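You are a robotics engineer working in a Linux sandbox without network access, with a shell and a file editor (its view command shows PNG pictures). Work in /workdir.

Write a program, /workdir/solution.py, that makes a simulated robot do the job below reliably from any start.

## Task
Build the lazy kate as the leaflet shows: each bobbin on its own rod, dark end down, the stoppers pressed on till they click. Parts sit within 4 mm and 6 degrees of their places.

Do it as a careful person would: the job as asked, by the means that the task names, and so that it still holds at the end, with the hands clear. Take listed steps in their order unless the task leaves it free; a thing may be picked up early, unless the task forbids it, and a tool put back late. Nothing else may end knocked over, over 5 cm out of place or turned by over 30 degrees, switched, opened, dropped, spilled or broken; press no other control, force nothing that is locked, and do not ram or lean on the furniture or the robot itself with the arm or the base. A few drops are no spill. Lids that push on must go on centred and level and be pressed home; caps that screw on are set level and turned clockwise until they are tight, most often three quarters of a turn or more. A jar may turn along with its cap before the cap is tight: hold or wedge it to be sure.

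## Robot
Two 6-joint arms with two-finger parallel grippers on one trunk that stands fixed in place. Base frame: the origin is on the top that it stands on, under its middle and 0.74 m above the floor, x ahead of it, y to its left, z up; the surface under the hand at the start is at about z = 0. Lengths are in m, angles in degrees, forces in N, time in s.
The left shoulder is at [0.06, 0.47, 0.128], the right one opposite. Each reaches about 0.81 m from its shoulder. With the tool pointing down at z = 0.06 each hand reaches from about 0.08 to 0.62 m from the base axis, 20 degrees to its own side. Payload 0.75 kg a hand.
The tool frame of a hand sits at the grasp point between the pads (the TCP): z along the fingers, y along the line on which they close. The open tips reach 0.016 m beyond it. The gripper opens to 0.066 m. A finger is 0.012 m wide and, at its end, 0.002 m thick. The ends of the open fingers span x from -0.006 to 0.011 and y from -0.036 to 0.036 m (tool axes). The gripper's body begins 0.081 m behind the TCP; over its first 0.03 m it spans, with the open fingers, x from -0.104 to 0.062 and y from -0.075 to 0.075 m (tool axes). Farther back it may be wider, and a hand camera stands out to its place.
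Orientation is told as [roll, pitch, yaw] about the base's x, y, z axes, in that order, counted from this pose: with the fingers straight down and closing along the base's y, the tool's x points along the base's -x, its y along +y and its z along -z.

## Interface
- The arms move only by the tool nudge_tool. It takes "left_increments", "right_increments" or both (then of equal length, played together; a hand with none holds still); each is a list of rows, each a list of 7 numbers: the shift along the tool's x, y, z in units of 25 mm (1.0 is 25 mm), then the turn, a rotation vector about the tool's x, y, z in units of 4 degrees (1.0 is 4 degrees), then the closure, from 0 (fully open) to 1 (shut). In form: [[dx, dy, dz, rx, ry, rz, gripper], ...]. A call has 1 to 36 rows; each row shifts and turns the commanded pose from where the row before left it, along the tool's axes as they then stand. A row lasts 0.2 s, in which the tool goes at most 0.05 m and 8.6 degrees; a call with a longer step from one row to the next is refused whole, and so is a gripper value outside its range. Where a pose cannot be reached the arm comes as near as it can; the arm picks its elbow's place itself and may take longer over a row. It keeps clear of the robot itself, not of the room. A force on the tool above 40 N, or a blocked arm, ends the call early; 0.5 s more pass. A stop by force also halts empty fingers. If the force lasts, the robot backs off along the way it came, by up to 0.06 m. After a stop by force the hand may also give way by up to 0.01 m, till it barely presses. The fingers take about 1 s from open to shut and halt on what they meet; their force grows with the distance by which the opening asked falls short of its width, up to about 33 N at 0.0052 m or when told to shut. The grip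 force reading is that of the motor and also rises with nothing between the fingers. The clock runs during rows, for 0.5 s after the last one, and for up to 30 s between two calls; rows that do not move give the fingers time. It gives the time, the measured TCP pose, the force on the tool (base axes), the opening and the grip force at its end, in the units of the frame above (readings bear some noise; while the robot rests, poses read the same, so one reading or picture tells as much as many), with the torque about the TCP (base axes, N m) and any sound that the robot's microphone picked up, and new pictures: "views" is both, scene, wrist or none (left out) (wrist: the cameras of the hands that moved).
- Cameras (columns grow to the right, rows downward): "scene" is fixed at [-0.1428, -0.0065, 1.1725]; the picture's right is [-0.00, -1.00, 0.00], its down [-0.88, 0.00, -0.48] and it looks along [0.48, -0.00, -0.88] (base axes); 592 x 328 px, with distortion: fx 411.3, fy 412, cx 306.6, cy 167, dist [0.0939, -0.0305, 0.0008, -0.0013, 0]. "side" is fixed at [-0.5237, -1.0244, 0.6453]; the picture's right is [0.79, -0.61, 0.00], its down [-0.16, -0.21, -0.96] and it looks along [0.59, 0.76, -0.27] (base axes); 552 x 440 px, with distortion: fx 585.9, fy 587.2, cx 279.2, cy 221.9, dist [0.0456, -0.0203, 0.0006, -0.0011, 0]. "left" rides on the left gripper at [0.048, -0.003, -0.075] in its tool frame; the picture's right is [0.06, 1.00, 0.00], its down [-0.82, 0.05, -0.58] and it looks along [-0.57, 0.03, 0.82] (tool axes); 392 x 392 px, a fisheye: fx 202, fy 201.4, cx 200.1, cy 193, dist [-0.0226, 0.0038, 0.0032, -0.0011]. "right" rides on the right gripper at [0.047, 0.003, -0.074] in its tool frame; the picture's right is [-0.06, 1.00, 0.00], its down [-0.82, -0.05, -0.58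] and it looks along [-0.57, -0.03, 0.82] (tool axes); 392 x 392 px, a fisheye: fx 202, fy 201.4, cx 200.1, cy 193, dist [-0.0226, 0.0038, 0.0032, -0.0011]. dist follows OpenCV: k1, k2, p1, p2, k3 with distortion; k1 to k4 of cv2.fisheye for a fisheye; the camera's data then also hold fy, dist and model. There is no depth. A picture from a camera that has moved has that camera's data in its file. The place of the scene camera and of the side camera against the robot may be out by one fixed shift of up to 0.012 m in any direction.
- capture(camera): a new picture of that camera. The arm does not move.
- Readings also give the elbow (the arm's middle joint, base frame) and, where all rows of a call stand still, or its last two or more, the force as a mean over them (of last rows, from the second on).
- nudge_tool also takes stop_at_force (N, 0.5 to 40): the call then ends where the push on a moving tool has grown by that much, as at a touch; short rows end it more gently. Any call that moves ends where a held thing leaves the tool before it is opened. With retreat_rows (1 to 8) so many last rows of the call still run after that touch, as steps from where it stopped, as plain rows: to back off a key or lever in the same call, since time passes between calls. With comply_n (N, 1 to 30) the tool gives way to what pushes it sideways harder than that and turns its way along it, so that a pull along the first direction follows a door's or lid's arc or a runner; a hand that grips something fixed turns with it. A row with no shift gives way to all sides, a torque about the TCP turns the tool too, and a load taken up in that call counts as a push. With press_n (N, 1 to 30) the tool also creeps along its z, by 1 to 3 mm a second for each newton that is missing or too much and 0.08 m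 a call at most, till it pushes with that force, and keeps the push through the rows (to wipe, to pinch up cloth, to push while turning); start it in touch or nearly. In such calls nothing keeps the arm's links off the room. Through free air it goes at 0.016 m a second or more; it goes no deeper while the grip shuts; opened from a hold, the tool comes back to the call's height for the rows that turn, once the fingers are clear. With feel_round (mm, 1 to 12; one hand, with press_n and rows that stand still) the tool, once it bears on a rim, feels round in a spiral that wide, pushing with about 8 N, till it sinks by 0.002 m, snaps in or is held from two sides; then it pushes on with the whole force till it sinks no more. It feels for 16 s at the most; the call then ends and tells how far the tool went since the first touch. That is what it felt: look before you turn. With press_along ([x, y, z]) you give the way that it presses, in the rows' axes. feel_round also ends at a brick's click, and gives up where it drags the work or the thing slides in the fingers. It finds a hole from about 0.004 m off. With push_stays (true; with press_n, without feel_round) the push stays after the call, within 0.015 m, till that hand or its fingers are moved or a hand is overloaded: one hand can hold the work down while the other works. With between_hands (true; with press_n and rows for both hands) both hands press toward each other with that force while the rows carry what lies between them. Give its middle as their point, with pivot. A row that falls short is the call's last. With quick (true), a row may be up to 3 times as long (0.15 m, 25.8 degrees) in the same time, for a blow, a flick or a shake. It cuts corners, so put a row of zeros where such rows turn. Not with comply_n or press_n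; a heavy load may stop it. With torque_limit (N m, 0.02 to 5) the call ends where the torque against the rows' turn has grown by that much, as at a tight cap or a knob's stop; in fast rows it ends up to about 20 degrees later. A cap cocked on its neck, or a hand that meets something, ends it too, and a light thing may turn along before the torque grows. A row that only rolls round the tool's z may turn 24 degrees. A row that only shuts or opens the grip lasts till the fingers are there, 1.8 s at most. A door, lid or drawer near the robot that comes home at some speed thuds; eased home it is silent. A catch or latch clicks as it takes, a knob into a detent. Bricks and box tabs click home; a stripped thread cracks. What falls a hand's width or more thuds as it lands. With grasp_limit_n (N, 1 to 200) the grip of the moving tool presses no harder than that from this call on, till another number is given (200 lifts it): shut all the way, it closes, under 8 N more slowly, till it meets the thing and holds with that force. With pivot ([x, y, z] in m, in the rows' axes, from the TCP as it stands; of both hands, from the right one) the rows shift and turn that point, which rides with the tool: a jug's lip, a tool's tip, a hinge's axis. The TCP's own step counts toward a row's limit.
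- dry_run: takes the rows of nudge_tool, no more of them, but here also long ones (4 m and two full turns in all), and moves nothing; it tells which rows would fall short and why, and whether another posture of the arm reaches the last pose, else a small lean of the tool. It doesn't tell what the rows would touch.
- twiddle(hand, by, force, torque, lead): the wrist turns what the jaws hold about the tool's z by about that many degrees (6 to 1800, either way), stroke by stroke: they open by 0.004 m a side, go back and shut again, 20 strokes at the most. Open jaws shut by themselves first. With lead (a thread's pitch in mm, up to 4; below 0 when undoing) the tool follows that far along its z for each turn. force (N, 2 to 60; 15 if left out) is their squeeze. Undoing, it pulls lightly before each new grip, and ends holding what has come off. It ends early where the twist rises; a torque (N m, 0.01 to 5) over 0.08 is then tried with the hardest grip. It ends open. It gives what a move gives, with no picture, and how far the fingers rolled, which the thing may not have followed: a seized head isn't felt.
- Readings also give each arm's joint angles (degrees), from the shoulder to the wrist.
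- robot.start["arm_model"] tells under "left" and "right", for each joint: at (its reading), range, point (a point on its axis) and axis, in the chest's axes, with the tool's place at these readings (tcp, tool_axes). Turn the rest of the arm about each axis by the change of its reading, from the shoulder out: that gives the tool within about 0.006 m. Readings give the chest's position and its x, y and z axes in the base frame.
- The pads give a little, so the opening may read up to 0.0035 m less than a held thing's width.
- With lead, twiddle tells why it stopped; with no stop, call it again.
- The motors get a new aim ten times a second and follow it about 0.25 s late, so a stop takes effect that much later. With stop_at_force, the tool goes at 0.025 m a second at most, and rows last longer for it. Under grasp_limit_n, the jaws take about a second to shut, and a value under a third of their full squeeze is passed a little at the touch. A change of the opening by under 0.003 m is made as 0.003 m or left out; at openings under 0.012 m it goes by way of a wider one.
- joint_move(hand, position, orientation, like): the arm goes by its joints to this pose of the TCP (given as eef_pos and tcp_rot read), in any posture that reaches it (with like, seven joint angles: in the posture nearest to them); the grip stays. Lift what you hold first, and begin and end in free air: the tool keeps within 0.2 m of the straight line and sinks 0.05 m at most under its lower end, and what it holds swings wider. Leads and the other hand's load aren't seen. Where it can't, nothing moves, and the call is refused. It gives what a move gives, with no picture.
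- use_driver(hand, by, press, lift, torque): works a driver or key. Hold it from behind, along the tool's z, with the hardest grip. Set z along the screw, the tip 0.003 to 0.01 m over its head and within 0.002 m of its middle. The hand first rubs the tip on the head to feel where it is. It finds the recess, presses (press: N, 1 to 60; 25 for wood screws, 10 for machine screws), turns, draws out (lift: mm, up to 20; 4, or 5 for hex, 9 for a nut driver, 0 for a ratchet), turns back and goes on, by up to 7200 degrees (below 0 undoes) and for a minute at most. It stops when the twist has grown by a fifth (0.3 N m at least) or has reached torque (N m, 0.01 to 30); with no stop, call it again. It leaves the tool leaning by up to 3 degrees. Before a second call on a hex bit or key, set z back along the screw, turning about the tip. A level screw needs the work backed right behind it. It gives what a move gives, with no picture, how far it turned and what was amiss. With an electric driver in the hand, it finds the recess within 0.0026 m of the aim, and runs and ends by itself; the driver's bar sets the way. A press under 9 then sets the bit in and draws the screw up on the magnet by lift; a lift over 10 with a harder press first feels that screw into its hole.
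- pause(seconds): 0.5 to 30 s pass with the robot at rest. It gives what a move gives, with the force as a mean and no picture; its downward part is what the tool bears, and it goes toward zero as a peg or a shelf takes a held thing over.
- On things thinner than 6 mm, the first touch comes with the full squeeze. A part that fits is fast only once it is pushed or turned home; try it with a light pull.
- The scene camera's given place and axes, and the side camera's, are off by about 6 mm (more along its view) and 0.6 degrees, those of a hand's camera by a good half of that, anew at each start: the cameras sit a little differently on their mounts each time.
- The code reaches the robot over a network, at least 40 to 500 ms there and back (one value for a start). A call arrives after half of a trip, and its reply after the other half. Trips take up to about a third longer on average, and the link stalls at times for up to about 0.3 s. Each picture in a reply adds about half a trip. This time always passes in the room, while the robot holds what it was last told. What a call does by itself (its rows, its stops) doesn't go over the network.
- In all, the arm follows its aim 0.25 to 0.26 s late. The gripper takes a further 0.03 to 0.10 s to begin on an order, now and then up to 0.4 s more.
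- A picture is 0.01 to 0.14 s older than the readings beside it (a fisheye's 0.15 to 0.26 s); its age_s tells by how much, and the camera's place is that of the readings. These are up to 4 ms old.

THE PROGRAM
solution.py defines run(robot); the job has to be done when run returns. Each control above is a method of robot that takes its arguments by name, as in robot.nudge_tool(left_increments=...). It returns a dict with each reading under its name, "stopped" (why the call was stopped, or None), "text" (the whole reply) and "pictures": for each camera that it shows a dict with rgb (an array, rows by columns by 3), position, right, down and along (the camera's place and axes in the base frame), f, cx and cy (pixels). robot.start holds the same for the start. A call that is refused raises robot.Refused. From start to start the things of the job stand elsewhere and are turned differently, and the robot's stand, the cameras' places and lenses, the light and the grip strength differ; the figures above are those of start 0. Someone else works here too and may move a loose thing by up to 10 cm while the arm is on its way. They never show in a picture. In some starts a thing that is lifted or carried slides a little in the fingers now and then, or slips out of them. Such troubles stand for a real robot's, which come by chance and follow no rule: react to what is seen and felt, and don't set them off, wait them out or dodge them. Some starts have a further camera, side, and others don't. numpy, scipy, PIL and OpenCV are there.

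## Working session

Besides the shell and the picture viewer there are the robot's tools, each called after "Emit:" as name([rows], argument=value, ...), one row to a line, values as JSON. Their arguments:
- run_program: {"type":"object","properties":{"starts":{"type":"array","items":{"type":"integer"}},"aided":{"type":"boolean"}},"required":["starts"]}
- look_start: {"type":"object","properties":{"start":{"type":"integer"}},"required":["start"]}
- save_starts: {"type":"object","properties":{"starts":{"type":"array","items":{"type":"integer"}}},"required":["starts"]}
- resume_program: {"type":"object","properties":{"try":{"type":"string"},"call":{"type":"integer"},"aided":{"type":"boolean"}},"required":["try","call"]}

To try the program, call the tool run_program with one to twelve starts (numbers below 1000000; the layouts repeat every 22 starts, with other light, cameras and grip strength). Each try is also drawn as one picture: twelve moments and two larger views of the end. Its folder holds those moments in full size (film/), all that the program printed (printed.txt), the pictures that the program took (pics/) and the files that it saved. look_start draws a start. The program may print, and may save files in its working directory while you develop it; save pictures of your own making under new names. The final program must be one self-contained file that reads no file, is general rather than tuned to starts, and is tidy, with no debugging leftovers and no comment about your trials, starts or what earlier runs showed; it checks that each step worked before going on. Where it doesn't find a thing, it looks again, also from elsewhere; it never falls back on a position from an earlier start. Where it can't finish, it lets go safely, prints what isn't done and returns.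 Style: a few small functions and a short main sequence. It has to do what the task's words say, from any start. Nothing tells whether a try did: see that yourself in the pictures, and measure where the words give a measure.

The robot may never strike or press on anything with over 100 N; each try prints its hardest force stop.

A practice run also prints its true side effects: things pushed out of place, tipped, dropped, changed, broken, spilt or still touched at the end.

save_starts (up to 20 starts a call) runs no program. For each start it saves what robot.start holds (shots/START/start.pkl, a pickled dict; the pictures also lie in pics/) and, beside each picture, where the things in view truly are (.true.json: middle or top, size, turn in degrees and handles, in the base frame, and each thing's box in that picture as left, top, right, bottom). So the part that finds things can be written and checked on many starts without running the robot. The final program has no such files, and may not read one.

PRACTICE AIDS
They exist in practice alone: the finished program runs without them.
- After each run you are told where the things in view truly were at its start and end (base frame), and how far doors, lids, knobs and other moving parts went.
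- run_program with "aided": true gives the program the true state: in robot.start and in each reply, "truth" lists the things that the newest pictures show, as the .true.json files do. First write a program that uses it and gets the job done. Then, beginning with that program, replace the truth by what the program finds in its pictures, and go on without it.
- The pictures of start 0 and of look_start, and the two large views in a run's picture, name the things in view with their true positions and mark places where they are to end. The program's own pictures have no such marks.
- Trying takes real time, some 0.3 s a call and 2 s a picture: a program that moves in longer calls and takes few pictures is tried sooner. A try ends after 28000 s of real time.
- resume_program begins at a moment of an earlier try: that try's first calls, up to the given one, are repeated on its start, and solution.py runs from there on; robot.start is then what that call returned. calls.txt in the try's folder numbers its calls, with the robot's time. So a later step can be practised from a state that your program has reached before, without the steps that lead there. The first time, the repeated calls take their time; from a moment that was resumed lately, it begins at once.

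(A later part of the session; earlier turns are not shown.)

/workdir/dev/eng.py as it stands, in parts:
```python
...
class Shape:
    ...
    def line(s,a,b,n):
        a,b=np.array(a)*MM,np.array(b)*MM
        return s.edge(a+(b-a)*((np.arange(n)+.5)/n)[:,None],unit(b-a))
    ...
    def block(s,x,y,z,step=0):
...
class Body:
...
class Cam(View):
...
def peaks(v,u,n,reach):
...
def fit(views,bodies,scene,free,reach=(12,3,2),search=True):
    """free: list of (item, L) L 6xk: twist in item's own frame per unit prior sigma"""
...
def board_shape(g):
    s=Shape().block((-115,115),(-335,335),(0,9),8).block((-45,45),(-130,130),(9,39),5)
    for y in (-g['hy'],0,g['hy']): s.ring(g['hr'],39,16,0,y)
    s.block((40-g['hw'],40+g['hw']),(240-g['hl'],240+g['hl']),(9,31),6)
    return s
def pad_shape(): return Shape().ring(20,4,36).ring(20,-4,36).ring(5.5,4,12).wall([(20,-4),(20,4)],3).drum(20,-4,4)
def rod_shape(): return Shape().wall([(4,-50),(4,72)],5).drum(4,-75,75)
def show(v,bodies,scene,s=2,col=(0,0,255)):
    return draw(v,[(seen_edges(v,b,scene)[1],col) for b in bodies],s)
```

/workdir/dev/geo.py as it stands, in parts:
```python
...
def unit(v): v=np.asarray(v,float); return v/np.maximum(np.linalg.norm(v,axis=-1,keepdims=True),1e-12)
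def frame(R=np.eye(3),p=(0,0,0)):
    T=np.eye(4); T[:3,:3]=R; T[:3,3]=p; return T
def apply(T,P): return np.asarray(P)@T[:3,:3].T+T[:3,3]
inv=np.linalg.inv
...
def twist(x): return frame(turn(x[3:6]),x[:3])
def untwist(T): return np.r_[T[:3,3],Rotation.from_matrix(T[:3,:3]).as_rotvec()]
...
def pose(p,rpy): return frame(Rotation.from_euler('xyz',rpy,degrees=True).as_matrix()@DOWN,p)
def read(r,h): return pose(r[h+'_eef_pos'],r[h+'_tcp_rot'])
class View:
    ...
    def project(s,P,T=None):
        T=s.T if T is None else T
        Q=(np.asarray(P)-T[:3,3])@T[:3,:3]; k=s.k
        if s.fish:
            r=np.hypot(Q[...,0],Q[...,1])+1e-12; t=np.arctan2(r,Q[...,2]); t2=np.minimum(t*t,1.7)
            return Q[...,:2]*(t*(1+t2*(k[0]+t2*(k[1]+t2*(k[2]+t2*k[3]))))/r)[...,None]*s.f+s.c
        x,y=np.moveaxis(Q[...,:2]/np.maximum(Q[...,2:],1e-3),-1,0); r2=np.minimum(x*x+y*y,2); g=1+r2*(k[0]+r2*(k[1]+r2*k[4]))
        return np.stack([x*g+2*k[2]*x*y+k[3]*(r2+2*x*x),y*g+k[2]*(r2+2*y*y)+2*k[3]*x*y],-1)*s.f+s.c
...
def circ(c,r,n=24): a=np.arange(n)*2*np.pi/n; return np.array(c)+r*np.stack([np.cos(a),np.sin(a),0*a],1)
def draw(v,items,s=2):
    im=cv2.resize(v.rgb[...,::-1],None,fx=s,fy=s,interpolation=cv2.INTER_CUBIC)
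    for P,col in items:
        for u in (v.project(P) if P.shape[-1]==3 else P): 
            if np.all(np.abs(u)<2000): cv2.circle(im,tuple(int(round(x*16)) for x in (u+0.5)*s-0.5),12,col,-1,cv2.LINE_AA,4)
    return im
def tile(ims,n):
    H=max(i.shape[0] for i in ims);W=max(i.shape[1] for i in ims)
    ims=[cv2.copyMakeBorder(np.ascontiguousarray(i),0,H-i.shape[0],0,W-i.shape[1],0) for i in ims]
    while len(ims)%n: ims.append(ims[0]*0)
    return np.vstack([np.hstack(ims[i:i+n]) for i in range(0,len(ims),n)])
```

View /workdir/v/a.png

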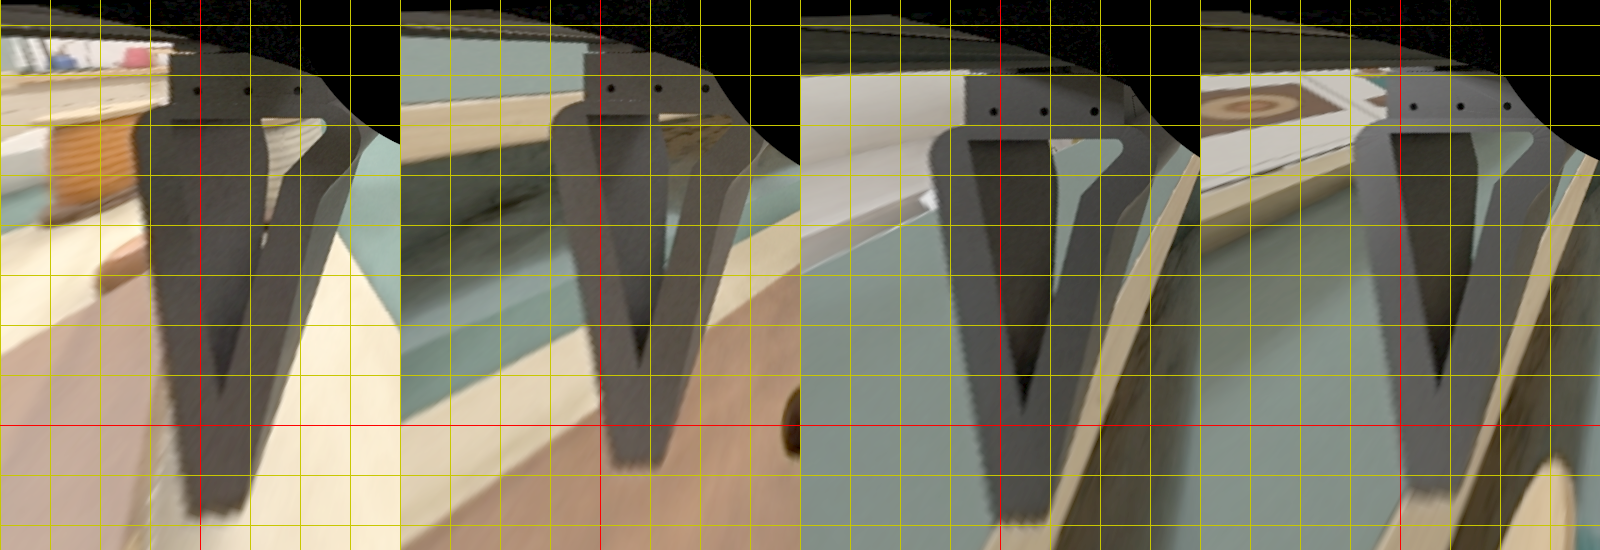

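View /workdir/v/b.png

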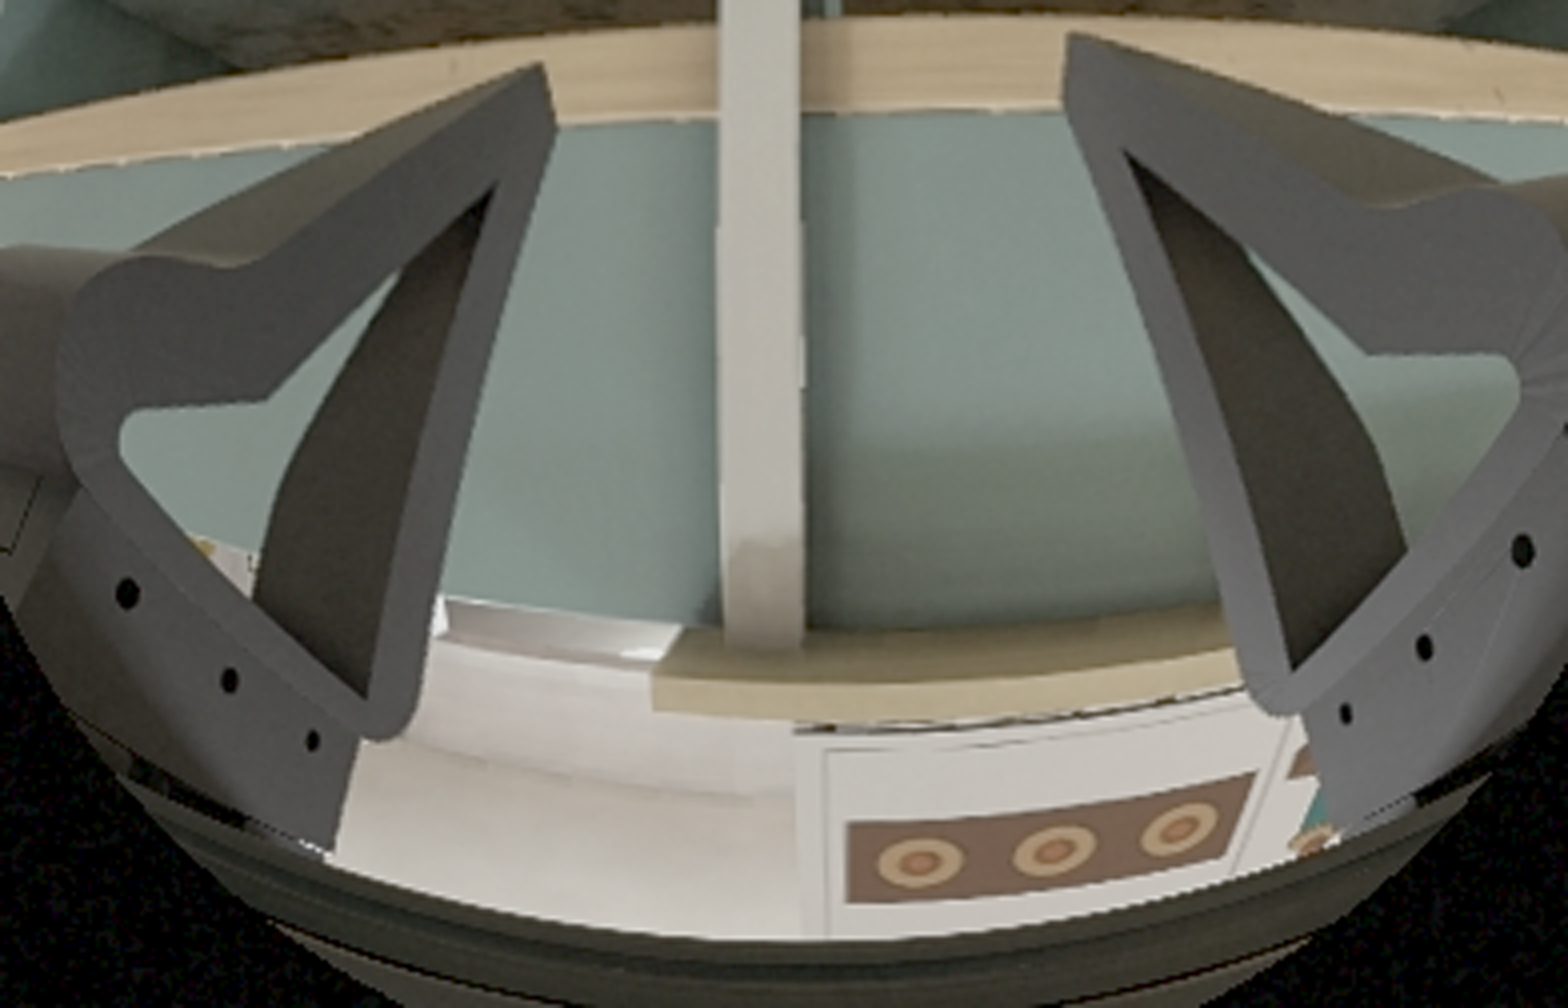

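```bash
cd /workdir; cat > dev/t4.py <<'E'
import sys,time,os; sys.path.insert(0,'dev')
from eng import *
import pickle
np.set_printoptions(precision=1,suppress=True,linewidth=200)
NOM={'left':None,'right':None}
def nominal(h):
    s=1 if h=='left' else -1
    z=unit([-.574,s*.0345,.818]); x=unit([s*.06,.9982,0]); y=unit(np.cross(z,x)); x=np.cross(y,z)
    return frame(np.c_[x,y,z],[.048,-s*.003,-.0744])
def fingers(w,g):
    s=Shape()
    for k in (-1,1):
        p=lambda x,y,z:(x,k*(w/2+y),z)
        s.line(p(g[0],0,g[2]),p(g[1],0,g[2]),6)          # tip
        s.line(p(g[0],0,g[2]),p(g[3],0,-55),24)          # far edge
        s.line(p(g[1],g[4],g[2]),p(g[5],g[6],-30),20)    # outer silhouette
        s.line(p(g[7],0,-28),p(g[8],0,-46),8)            # inner near edge
        s.line(p(g[9],0,g[10]),p(g[9]+8,0,g[10]),6)      # window bottom
    return s
g=np.array([0,11,15,-10.5,2,21,12,13,16.5,14,-60.])
data=[]
for s in range(40):
    if s==28: continue
    d=pickle.load(open(f'shots/{s}/start.pkl','rb'))
    for h in ('left','right'): data.append([h,[(Cam(d['pictures'][h]),66)],nominal(h)])
L=pickle.load(open('runs/006_start1/log.pkl','rb'))
data.append(['right',[(Cam(r['pictures']['right']),r['right_grip_width']*1e3) for t,r in L[9:20]],nominal('right')])
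for it in range(6):
    A=[];b=[];X=[];ms=[]
    for D in data:
        h=D[0]; hand=Body(Shape(),nominal(h))
        v0,w=D[1][0]
        for v,_ in D[1]: v.T=np.eye(4); v.parent=hand; v.world=hand.world
        f=fit([v for v,w in D[1] if w>65],[Body(fingers(66,g),np.eye(4))],[],[(hand,np.diag([.003]*3+[.007]*3))],(22,6,2,2)); X.append(f['x']); ms.append(f['match'])
        Js=[];rs=[];Hs=[]
        for v,w in D[1]:
            sh=fingers(w,g); u=v.project(sh.points,hand.T); t=unit(v.project(sh.points+sh.tangents*1e-3,hand.T)-u); n=np.c_[t[:,1],-t[:,0]]
            at,st=peaks(v,u,n,5); p=st*np.exp(-.5*(at/(3 if it<3 else 1.2))**2); r=(p*at).sum(1)/(p.sum(1)+1e-9); wt=np.sqrt(p.sum(1)/(p.sum(1)+.15))*(4 if w<65 else 1)
            Js.append(np.stack([((v.project(fingers(w,g+e*.01).points,hand.T)-u)*n).sum(1)*100 for e in np.eye(len(g))],1)*wt[:,None]); rs.append(r*wt)
            Hs.append(np.stack([((v.project(sh.points,hand.T@twist(e*.01))-u)*n).sum(1)*100 for e in np.diag([.003]*3+[.007]*3)],1)*wt[:,None])
        J=np.vstack(Js+[np.zeros((6,len(g)))]); H=np.vstack(Hs+[np.eye(6)*2]); r=np.concatenate(rs+[-2*f['x']])
        Pm=lambda M:M-H@np.linalg.lstsq(H,M,rcond=None)[0]
        A.append(Pm(J)); b.append(Pm(r))
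    dg=np.linalg.lstsq(np.vstack(A+[np.eye(len(g))*2]),np.concatenate(b+[0*g]),rcond=None)[0]; g=g+dg
    X=np.array(X)*([3]*3+[.4]*3); print(g,X.mean(0),X.std(0),np.mean(ms),np.min(ms),np.sqrt(np.diag(f['cov']))*([3]*3+[.4]*3))
print(X[2:4],X[-1])
ims=[]
for D in data[:4]: ims.append(show(D[1][0][0],[Body(fingers(66,g),np.eye(4))],[],2)[260:700])
for v,w in data[-1][1][-2:]: ims.append(show(v,[Body(fingers(w,g),np.eye(4))],[],2)[260:700])
cv2.imwrite('v/a.png',tile([(255*(i/255.)**.6).astype(np.uint8) for i in ims],2))
E
python3 dev/t4.py
```

```text
[ -0.2   9.3  16.  -11.9   2.8  20.6  14.4  11.7  15.8  14.2 -59.2] [ 0.4 -0.6 -1.7 -0.   0.1  0. ] [1.9 1.8 3.6 0.3 0.3 0.2] 0.6414757 0.5075077 [0.1 0.1 0.  0.1 0.1 0. ]
[ -0.5   8.8  16.2 -12.3   3.1  20.1  16.2  11.3  15.6  14.3 -59.1] [ 0.5 -0.2 -0.5  0.1  0.1  0.1] [1.7 1.8 3.6 0.3 0.3 0.2] 0.7775654 0.62348586 [0.1 0.1 0.  0.1 0.1 0. ]
[ -0.6   8.6  16.3 -12.5   3.2  19.7  17.   11.1  15.5  14.5 -59. ] [ 0.4 -0.1 -0.3  0.   0.1  0.1] [1.7 1.9 3.6 0.2 0.4 0.2] 0.77569586 0.51942205 [0.1 0.1 0.  0.1 0.1 0. ]
[ -0.7   8.9  16.1 -12.8   2.   19.   18.9  11.1  15.7  14.6 -59. ] [ 0.4 -0.1 -0.1  0.   0.1  0.1] [1.7 1.9 3.6 0.2 0.4 0.2] 0.7736542 0.5441054 [0.1 0.1 0.  0.1 0.1 0. ]
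[ -0.8   9.1  16.1 -12.8   1.4  18.8  19.5  11.1  15.9  14.6 -59. ] [ 0.4  0.2 -0.   0.1  0.1  0.1] [1.7 1.8 3.6 0.3 0.4 0.2] 0.80422443 0.5657077 [0.1 0.1 0.  0.1 0.1 0. ]
[ -0.8   9.1  16.1 -12.8   1.   18.8  19.8  11.2  15.9  14.7 -59. ] [0.4 0.1 0.  0.1 0.1 0. ] [1.8 1.8 3.6 0.3 0.4 0.2] 0.8122115 0.5662496 [0.1 0.1 0.  0.1 0.1 0. ]
[[-0.8 -0.4  2.7  0.1 -0.5 -0.1]
 [-1.2  0.8  0.3 -0.1  0.1  0.1]] [-1.3  0.8  0.3 -0.1  0.2  0. ]
```

View /workdir/v/a.png

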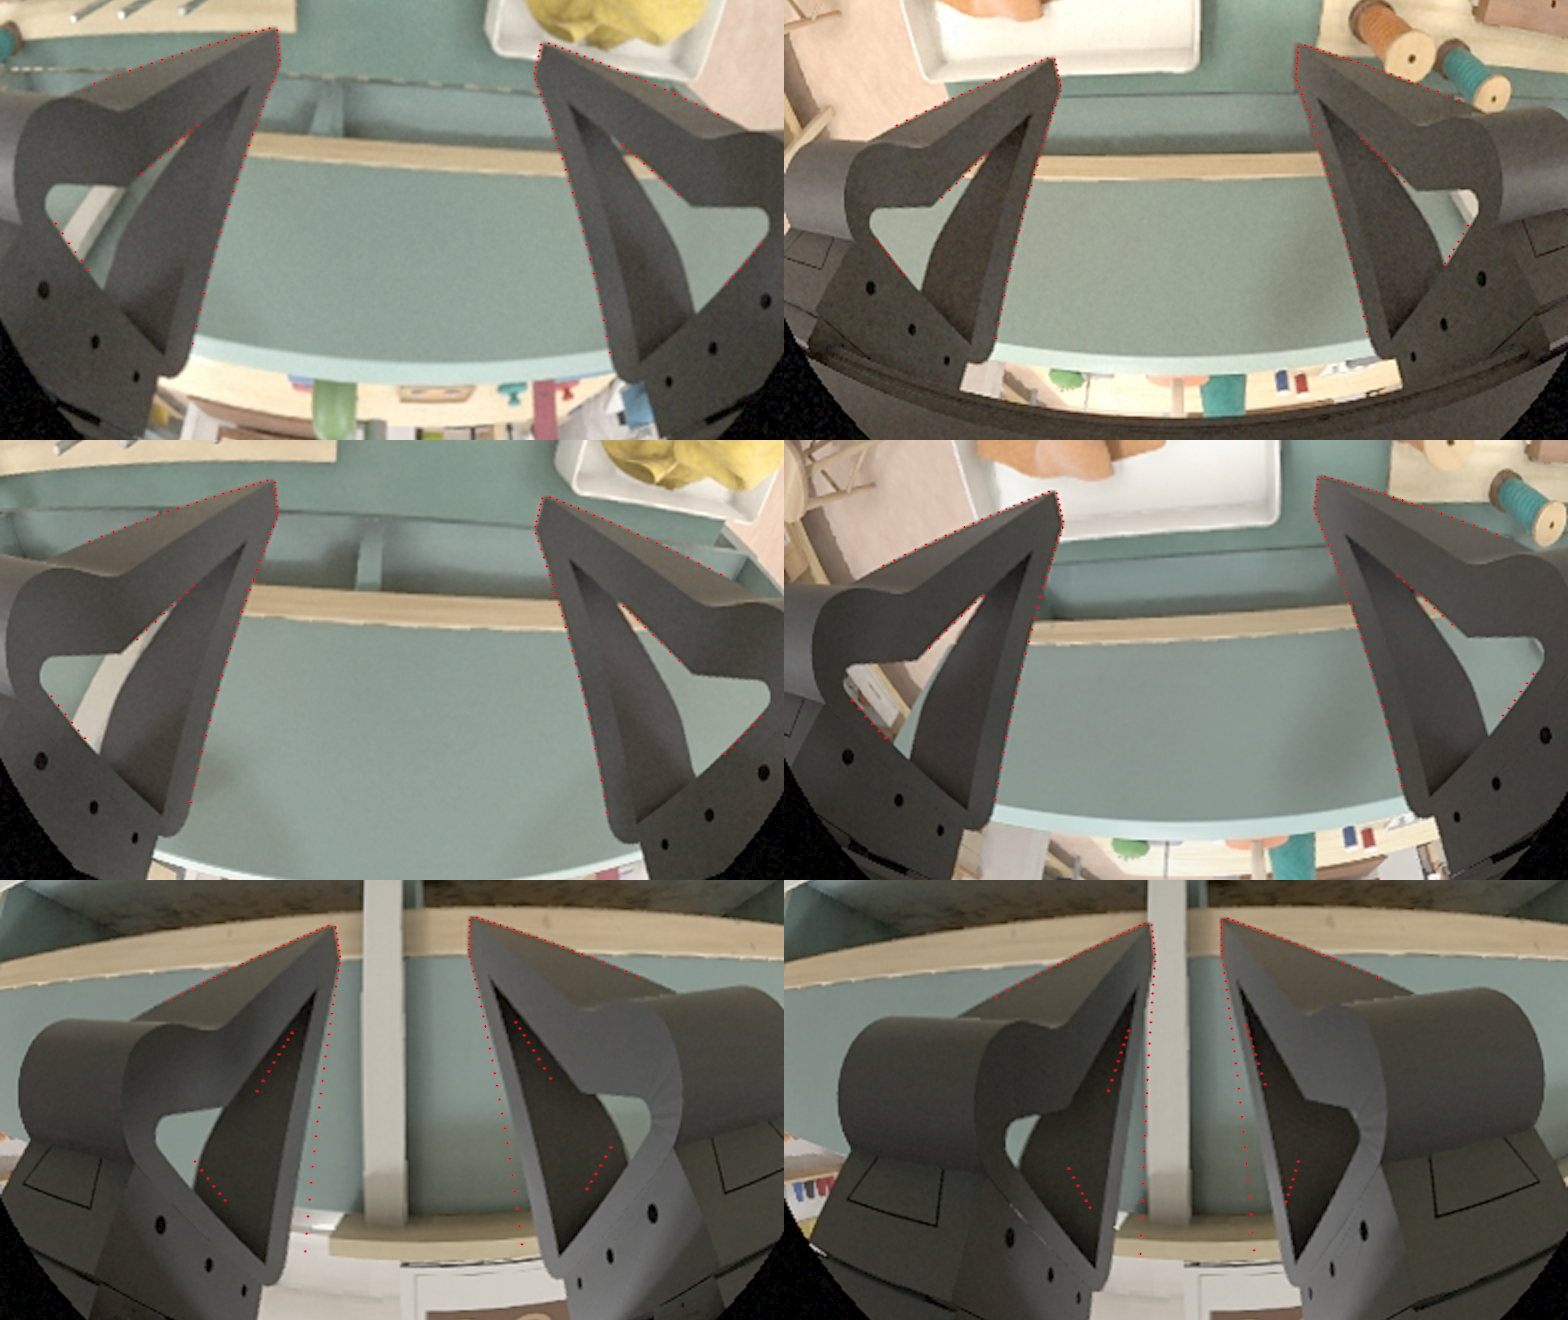

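```bash
cd /workdir; python3 - <<'E'
s=open('dev/t4.py').read()
a=s.index("        s.line(p(g[0],0,g[2]),p(g[1]"); b=s.index("data=[]")
s=s[:a]+'''        s.line(p(g[0],g[11],g[2]),p(g[1],g[11],g[15]),6)          # tip
        s.line(p(g[0],g[11],g[2]),p(g[3],g[12],-50),24)          # far edge
        s.line(p(g[1],g[4],g[15]),p(g[5],g[6],-30),20)    # outer silhouette
        s.line(p(g[7],g[13],-28),p(g[8],g[14],-44),8)            # inner near edge
        s.line(p(g[9],g[16],g[10]),p(g[9]+8,g[16],g[10]),6)      # window bottom
    return s
g=np.array([-.8,9.1,16.1,-19,1,18.8,19.8,8.5,12.5,11,-57.5,0,4,3,3.5,16.1,4])
'''+s[b:]
s=s.replace("for it in range(6)","for it in range(10)").replace("peaks(v,u,n,5)","peaks(v,u,n,8)").replace("3 if it<3","4 if it<5")
open('dev/t4.py','w').write(s)
E
python3 dev/t4.py | tail -7
```

```text
[ -1.1   8.2  16.1 -25.4   3.8  17.8  22.5   6.5  10.8  11.2 -55.3  -0.1   6.7   5.3   5.9  16.    7.6] [ 0.6 -0.1 -0.   0.1  0.   0. ] [2.2 2.3 4.3 0.2 0.3 0.2] 0.78312093 0.69540113 [0.2 0.1 0.  0.1 0.1 0. ]
[ -1.    8.6  15.9 -24.8   2.9  17.8  22.4   7.4  10.9  11.2 -55.6  -0.1   6.5   4.7   6.1  15.9   7.4] [0.6 0.4 0.4 0.2 0.1 0. ] [2.  2.2 4.3 0.2 0.1 0.2] 0.8335121 0.7476635 [0.2 0.1 0.  0.1 0.1 0. ]
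[ -0.9   8.8  15.8 -24.7   2.5  17.9  22.3   7.7  10.9  11.2 -55.6  -0.1   6.5   4.5   6.1  15.8   7.5] [0.5 0.2 0.2 0.1 0.1 0. ] [2.  2.2 4.3 0.2 0.1 0.2] 0.8518416 0.7843663 [0.2 0.1 0.  0.1 0.1 0. ]
[ -0.9   8.9  15.8 -24.6   2.5  18.   22.3   7.8  10.9  11.2 -55.6  -0.1   6.5   4.5   6.2  15.8   7.5] [0.5 0.1 0.1 0.  0.1 0. ] [2.  2.2 4.3 0.2 0.1 0.2] 0.85419 0.7830597 [0.2 0.1 0.  0.1 0.1 0. ]
[ -0.8   8.9  15.8 -24.6   2.4  18.   22.3   7.9  11.   11.2 -55.6  -0.1   6.5   4.5   6.2  15.8   7.5] [0.5 0.1 0.1 0.  0.1 0. ] [2.  2.2 4.3 0.2 0.1 0.2] 0.8547484 0.7885208 [0.2 0.1 0.  0.1 0.1 0. ]
[[-2.  -0.6  3.2  0.1  0.1 -0.2]
 [-0.4  0.9  0.3 -0.  -0.2  0.1]] [-0.5  0.8  0.3 -0.1 -0.2  0. ]
```

View /workdir/v/a.png

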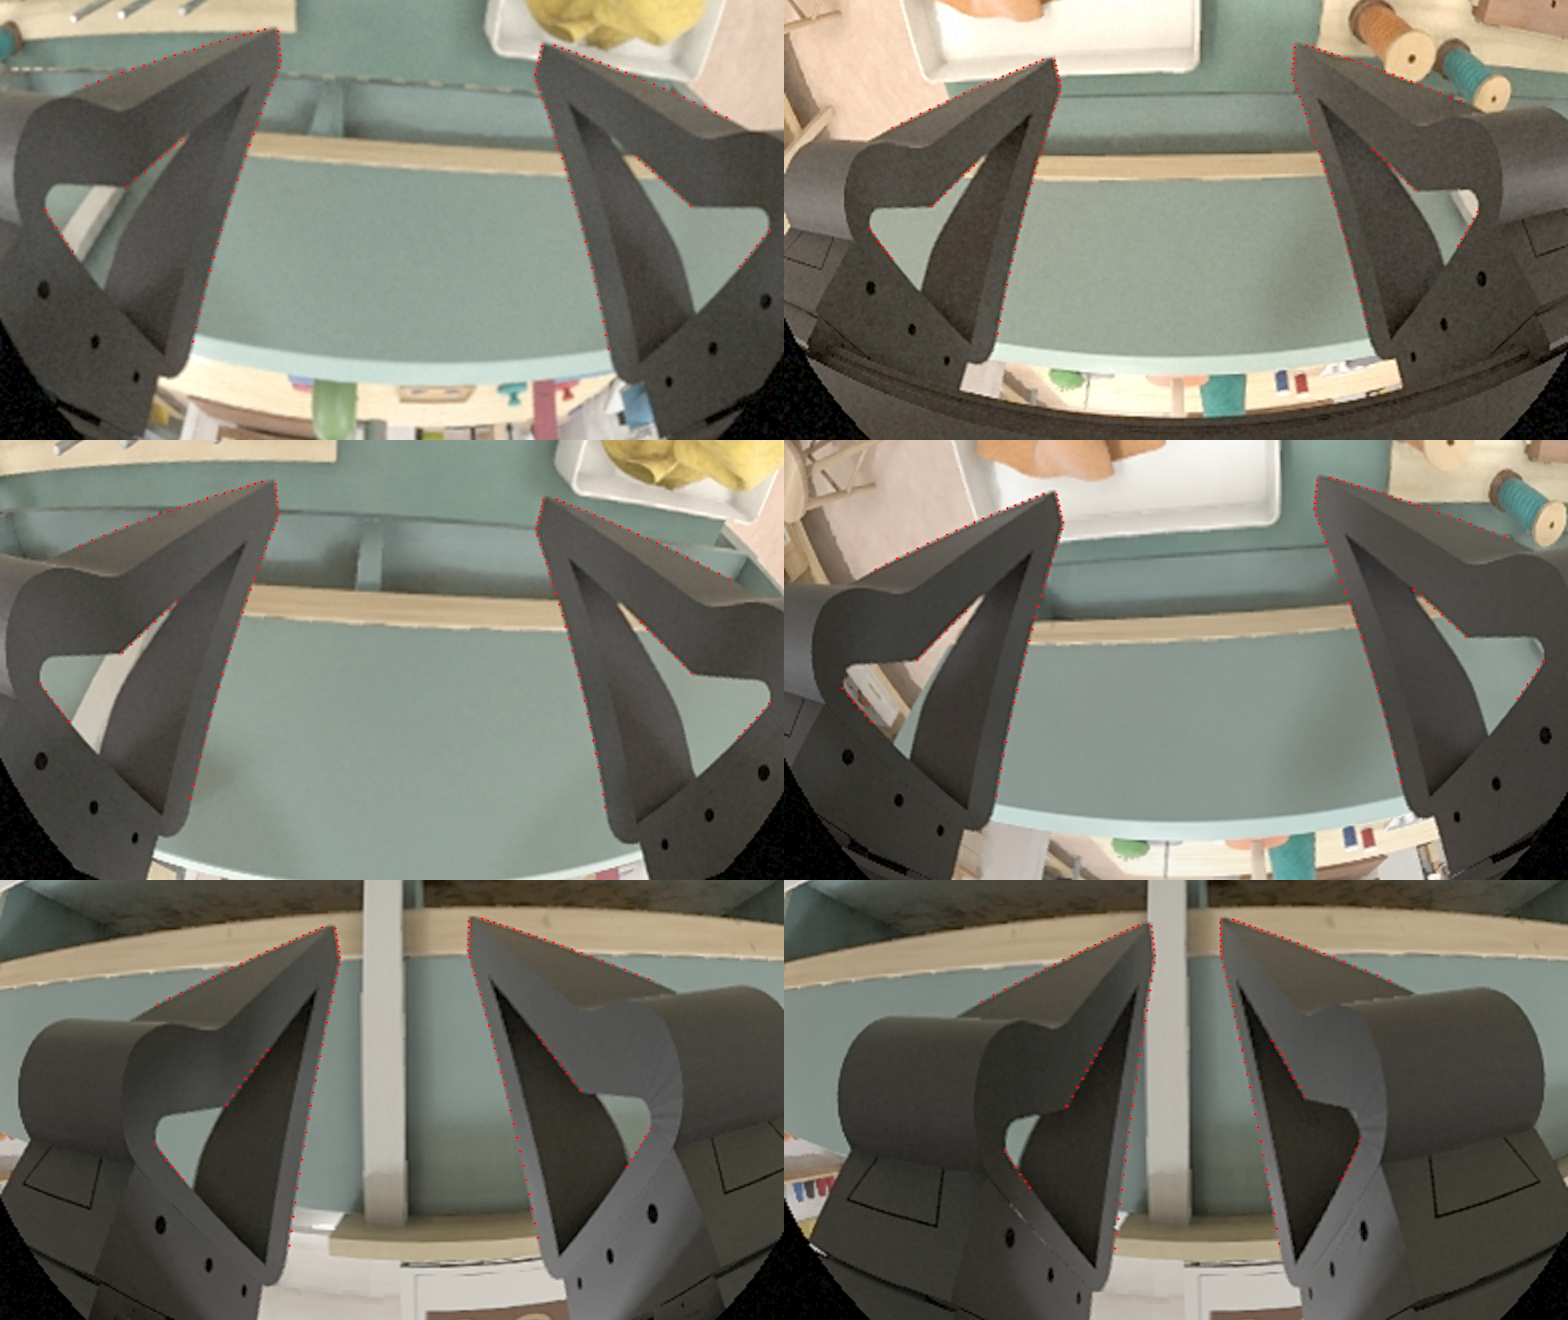

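```bash
cd /workdir
cat > dev/t5.py <<'E'
import sys,time,os,json; sys.path.insert(0,'dev')
from eng import *
import pickle
np.set_printoptions(precision=1,suppress=True,linewidth=200)
def scene(yb):
    o=np.array([0.325,yb,0])
    B=Body(board_shape(dict(hy=85,hr=6.3,hw=17,hl=73)),frame(p=o))
    return [B]+[Body(pad_shape(),frame(p=o+(-.05,y,.021))) for y in (.17,.238,.306)]+[Body(rod_shape(),frame(p=o+(.04,y,.088))) for y in (.185,.24,.295)]
def load(s,c):
    d=pickle.load(open(f'shots/{s}/start.pkl','rb')); v=Cam(d['pictures'][c])
    th=json.load(open(f'shots/{s}/pics/000_scene.true.json'))['things']; yb=min(t['centre'][1] for t in th if 'pad' in t['name'])-.17
    S=scene(yb); f=fit([v],S,S,[(v,np.diag([.008]*3+[.012]*3))],(14,4,2,2)); return d,v,S,yb
env=Shape().block((125,265),(-230,230),(308,324),4).block((175,225),(-800,800),(95,305),6).block((152,168),(-198,-182),(0,308),4).block((152,168),(182,198),(0,308),4)
hand=Shape().block((-104,-45),(-25,25),(-150,-90),4).block((-25,25),(-75,75),(-115,-65),4).block((-35,35),(-35,35),(-240,-115),4).block((35,62),(-14,14),(-100,-75),4)
if __name__=='__main__':
  ims=[]
  for s,c,crop in [(20,'side',(100,0,552,440)),(18,'side',(30,0,420,440)),(7,'scene',(0,0,592,328))]:
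    d,v,S,yb=load(s,c)
    E=Body(env,S[0].T); H=[Body(hand,read(d,h)) for h in ('left','right')]
    v.rgb=(255*(v.rgb/255.)**.7).astype(np.uint8)
    im=draw(v,[(apply(b.T,b.shape.points),col) for b,col in [(E,(0,0,255)),(H[0],(0,255,255)),(H[1],(0,255,255))]]+[(circ((-.02,0,z),.04),(255,0,0)) for z in (0,.03)],2.3)
    x0,y0,x1,y1=[int(k*2.3) for k in crop]; ims.append(im[y0:y1,x0:x1])
  cv2.imwrite('v/a.png',tile(ims[:2],2)); cv2.imwrite('v/b.png',ims[2])
E
python3 dev/t5.py
```

```text
(no output)
```

View /workdir/v/a.png

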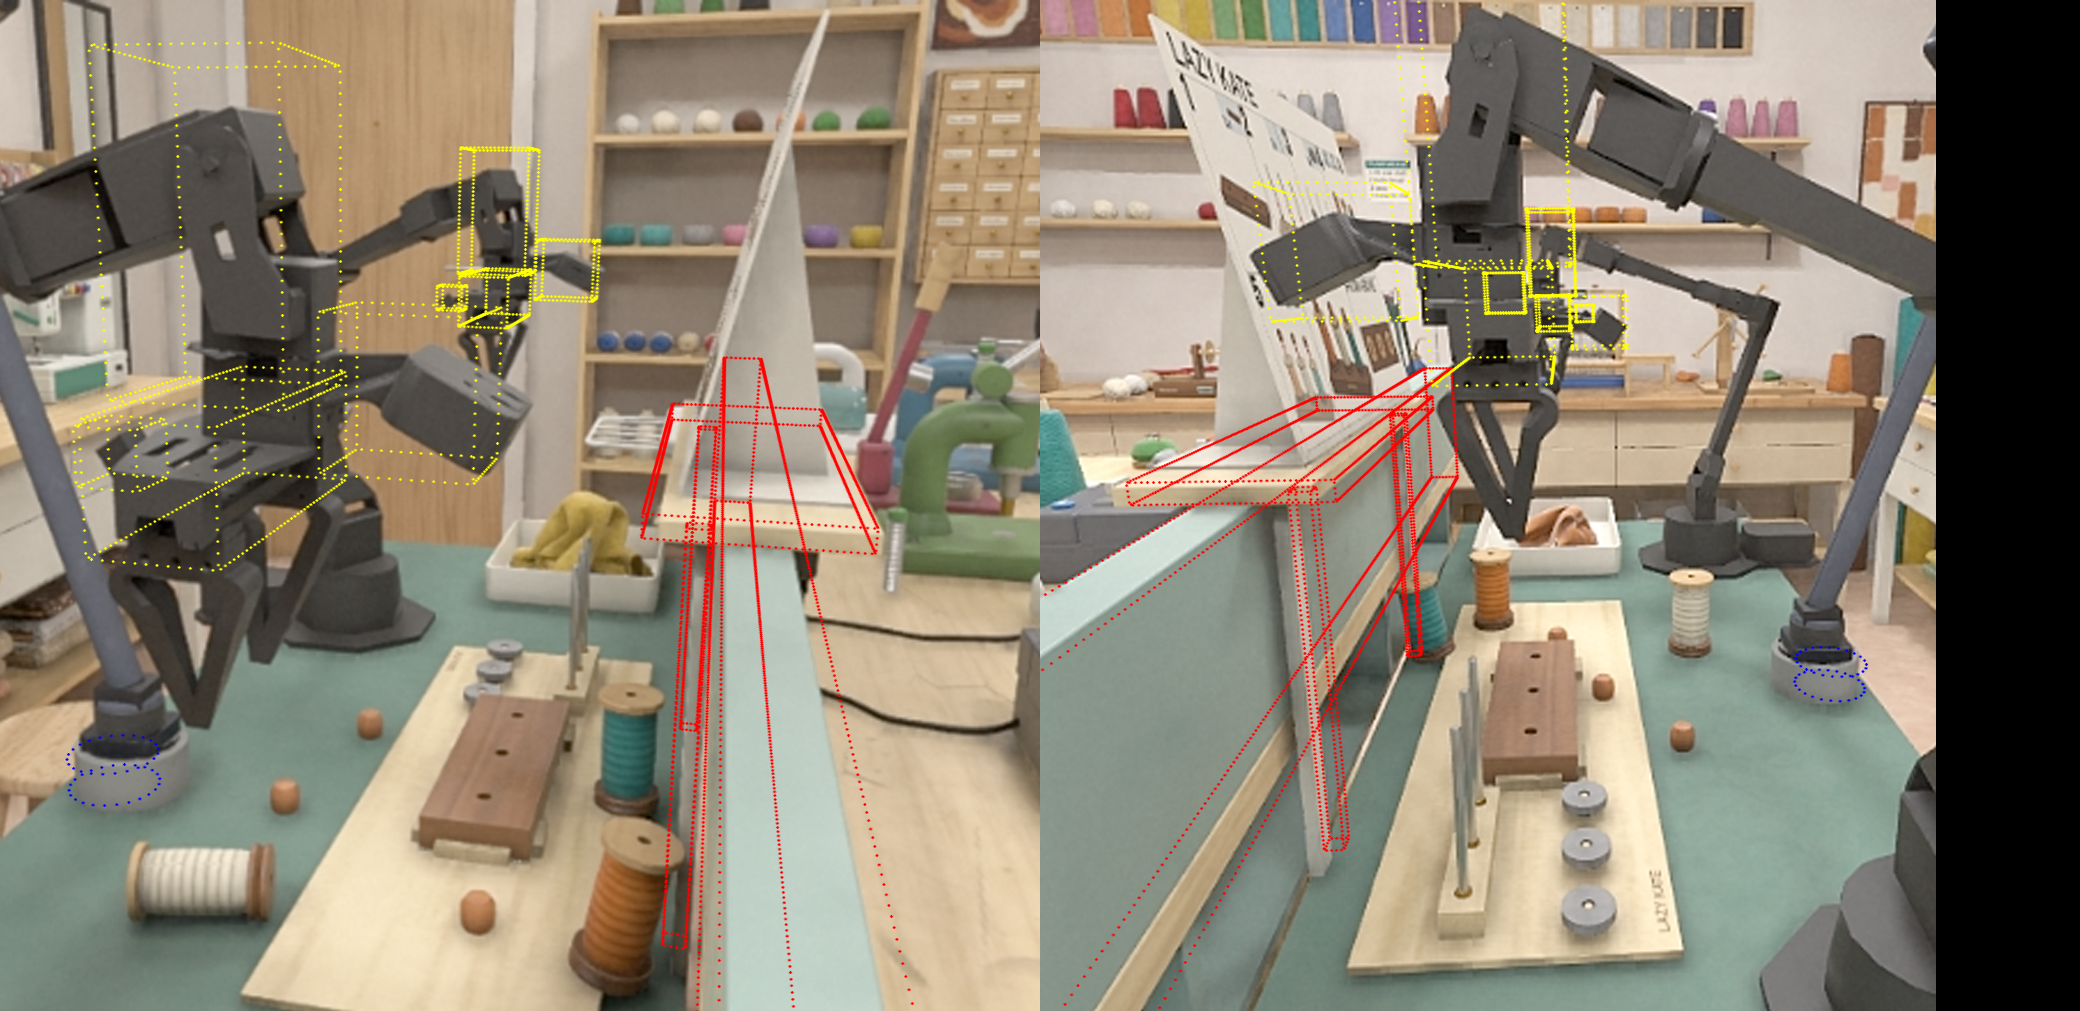

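View /workdir/v/b.png

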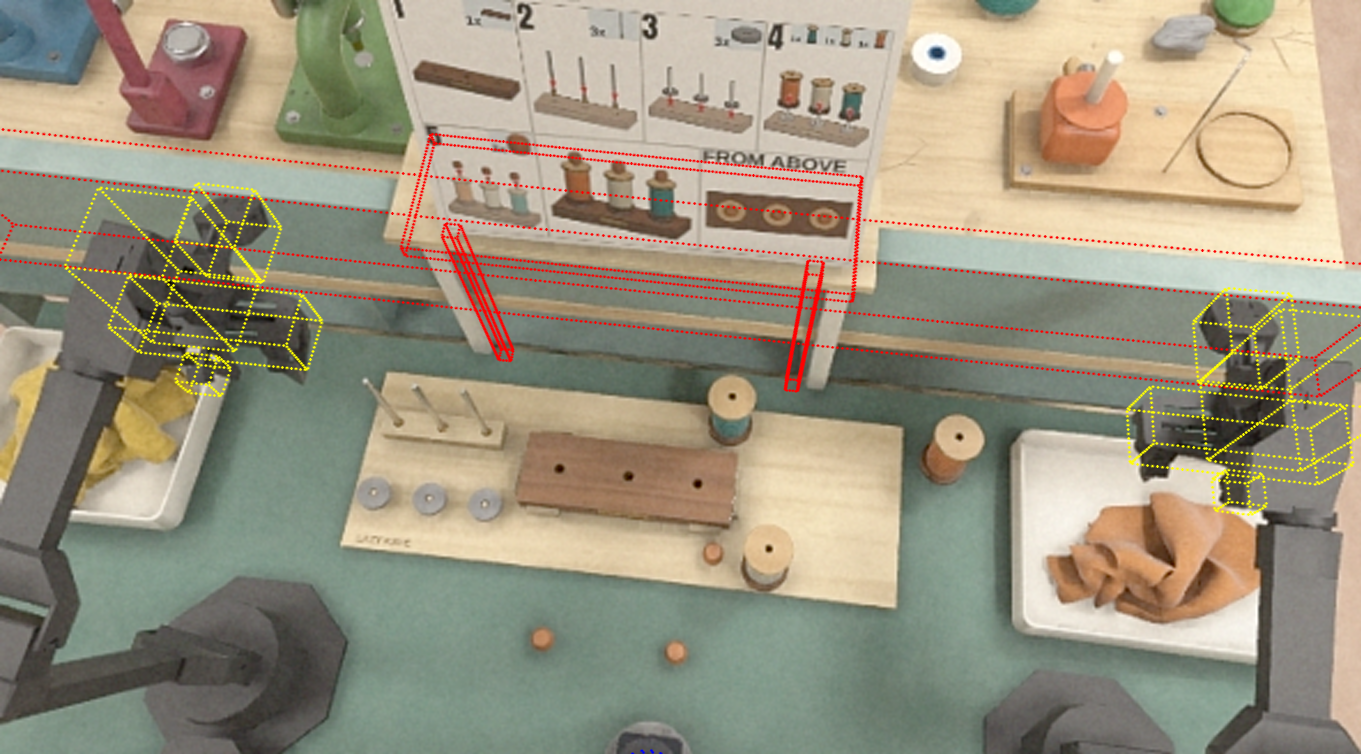

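```bash
cd /workdir; cat > solution.py <<'E'
import sys; sys.path.insert(0,'/workdir/dev')
from geo import *
import pickle,time
np.set_printoptions(precision=1,suppress=True,linewidth=200)
LOG=[]
def run(robot):
    rng=np.random.default_rng(1)
    yb=min(t['centre'][1] for t in robot.start['truth'] if 'pad' in t['name'])-.17
    LOG.append(('start',dict(robot.start),yb))
    st={}
    def jm(h,p,o):
        r=robot.joint_move(hand=h,position=[float(x) for x in p],orientation=[float(x) for x in o]); st[h]=pose(p,o); return r
    def go(h,path,views='none'):
        rows=[]
        for T in path:
            x=untwist(inv(st[h])@T); rows.append([*map(float,x[:3]/.025),*map(float,np.degrees(x[3:])/4),0.]); st[h]=T
        r=robot.nudge_tool(**{h+'_increments':rows},views=views); LOG.append(('go',r,h,st[h].copy())); return r
    for h,s in (('left',1),('right',-1)):
        for i in range(16):
            az=-s*rng.uniform(0,65); tilt=rng.uniform(15,45); z=rng.uniform(.19,.24)
            p=np.array([rng.uniform(.17,.27),yb+s*rng.uniform(0,.14),z])
            try: jm(h,p,[0,-tilt,az])
            except robot.Refused: continue
            r=go(h,[st[h]],'wrist')
            if i%4==0:
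                d=unit(rng.normal(size=6)); d[2]=abs(d[2])*-1
                T=st[h]; go(h,[T@twist(d*[.02,.02,.02,.1,.1,.1]),T],'wrist')
                go(h,[T@twist(-d*[.01,.01,.01,.05,.05,.05]),T],'wrist')
        if h=='left':
            G=pose([.30,yb-.03,.2],[0,-35,-20]); r=jm(h,G[:3,3],[0,-35,-20])
            for mode in ('plain','dither'):
              for k in range(4):
                G=frame(p=np.r_[rng.normal(size=2)*.003,0])@G; out=[]
                for it in range(6):
                    e=untwist(inv(read(r,h))@G); C=st[h]@twist(e)
                    if mode=='plain': r=go(h,[C])
                    else:
                        d=np.array([.004,.004,.004,.012,.012,.012])
                        r=go(h,[C@twist(d*(-1)**j*(1-j/8)) for j in range(9)])
                    out.append(((read(r,h)[:3,3]-G[:3,3])*1e3).round(1).tolist())
                print(mode,out)
        jm(h,[.25,s*.42,.3],[0,0,0])
    pickle.dump(LOG,open('log.pkl','wb'))
E
```

```text
(no output)
```

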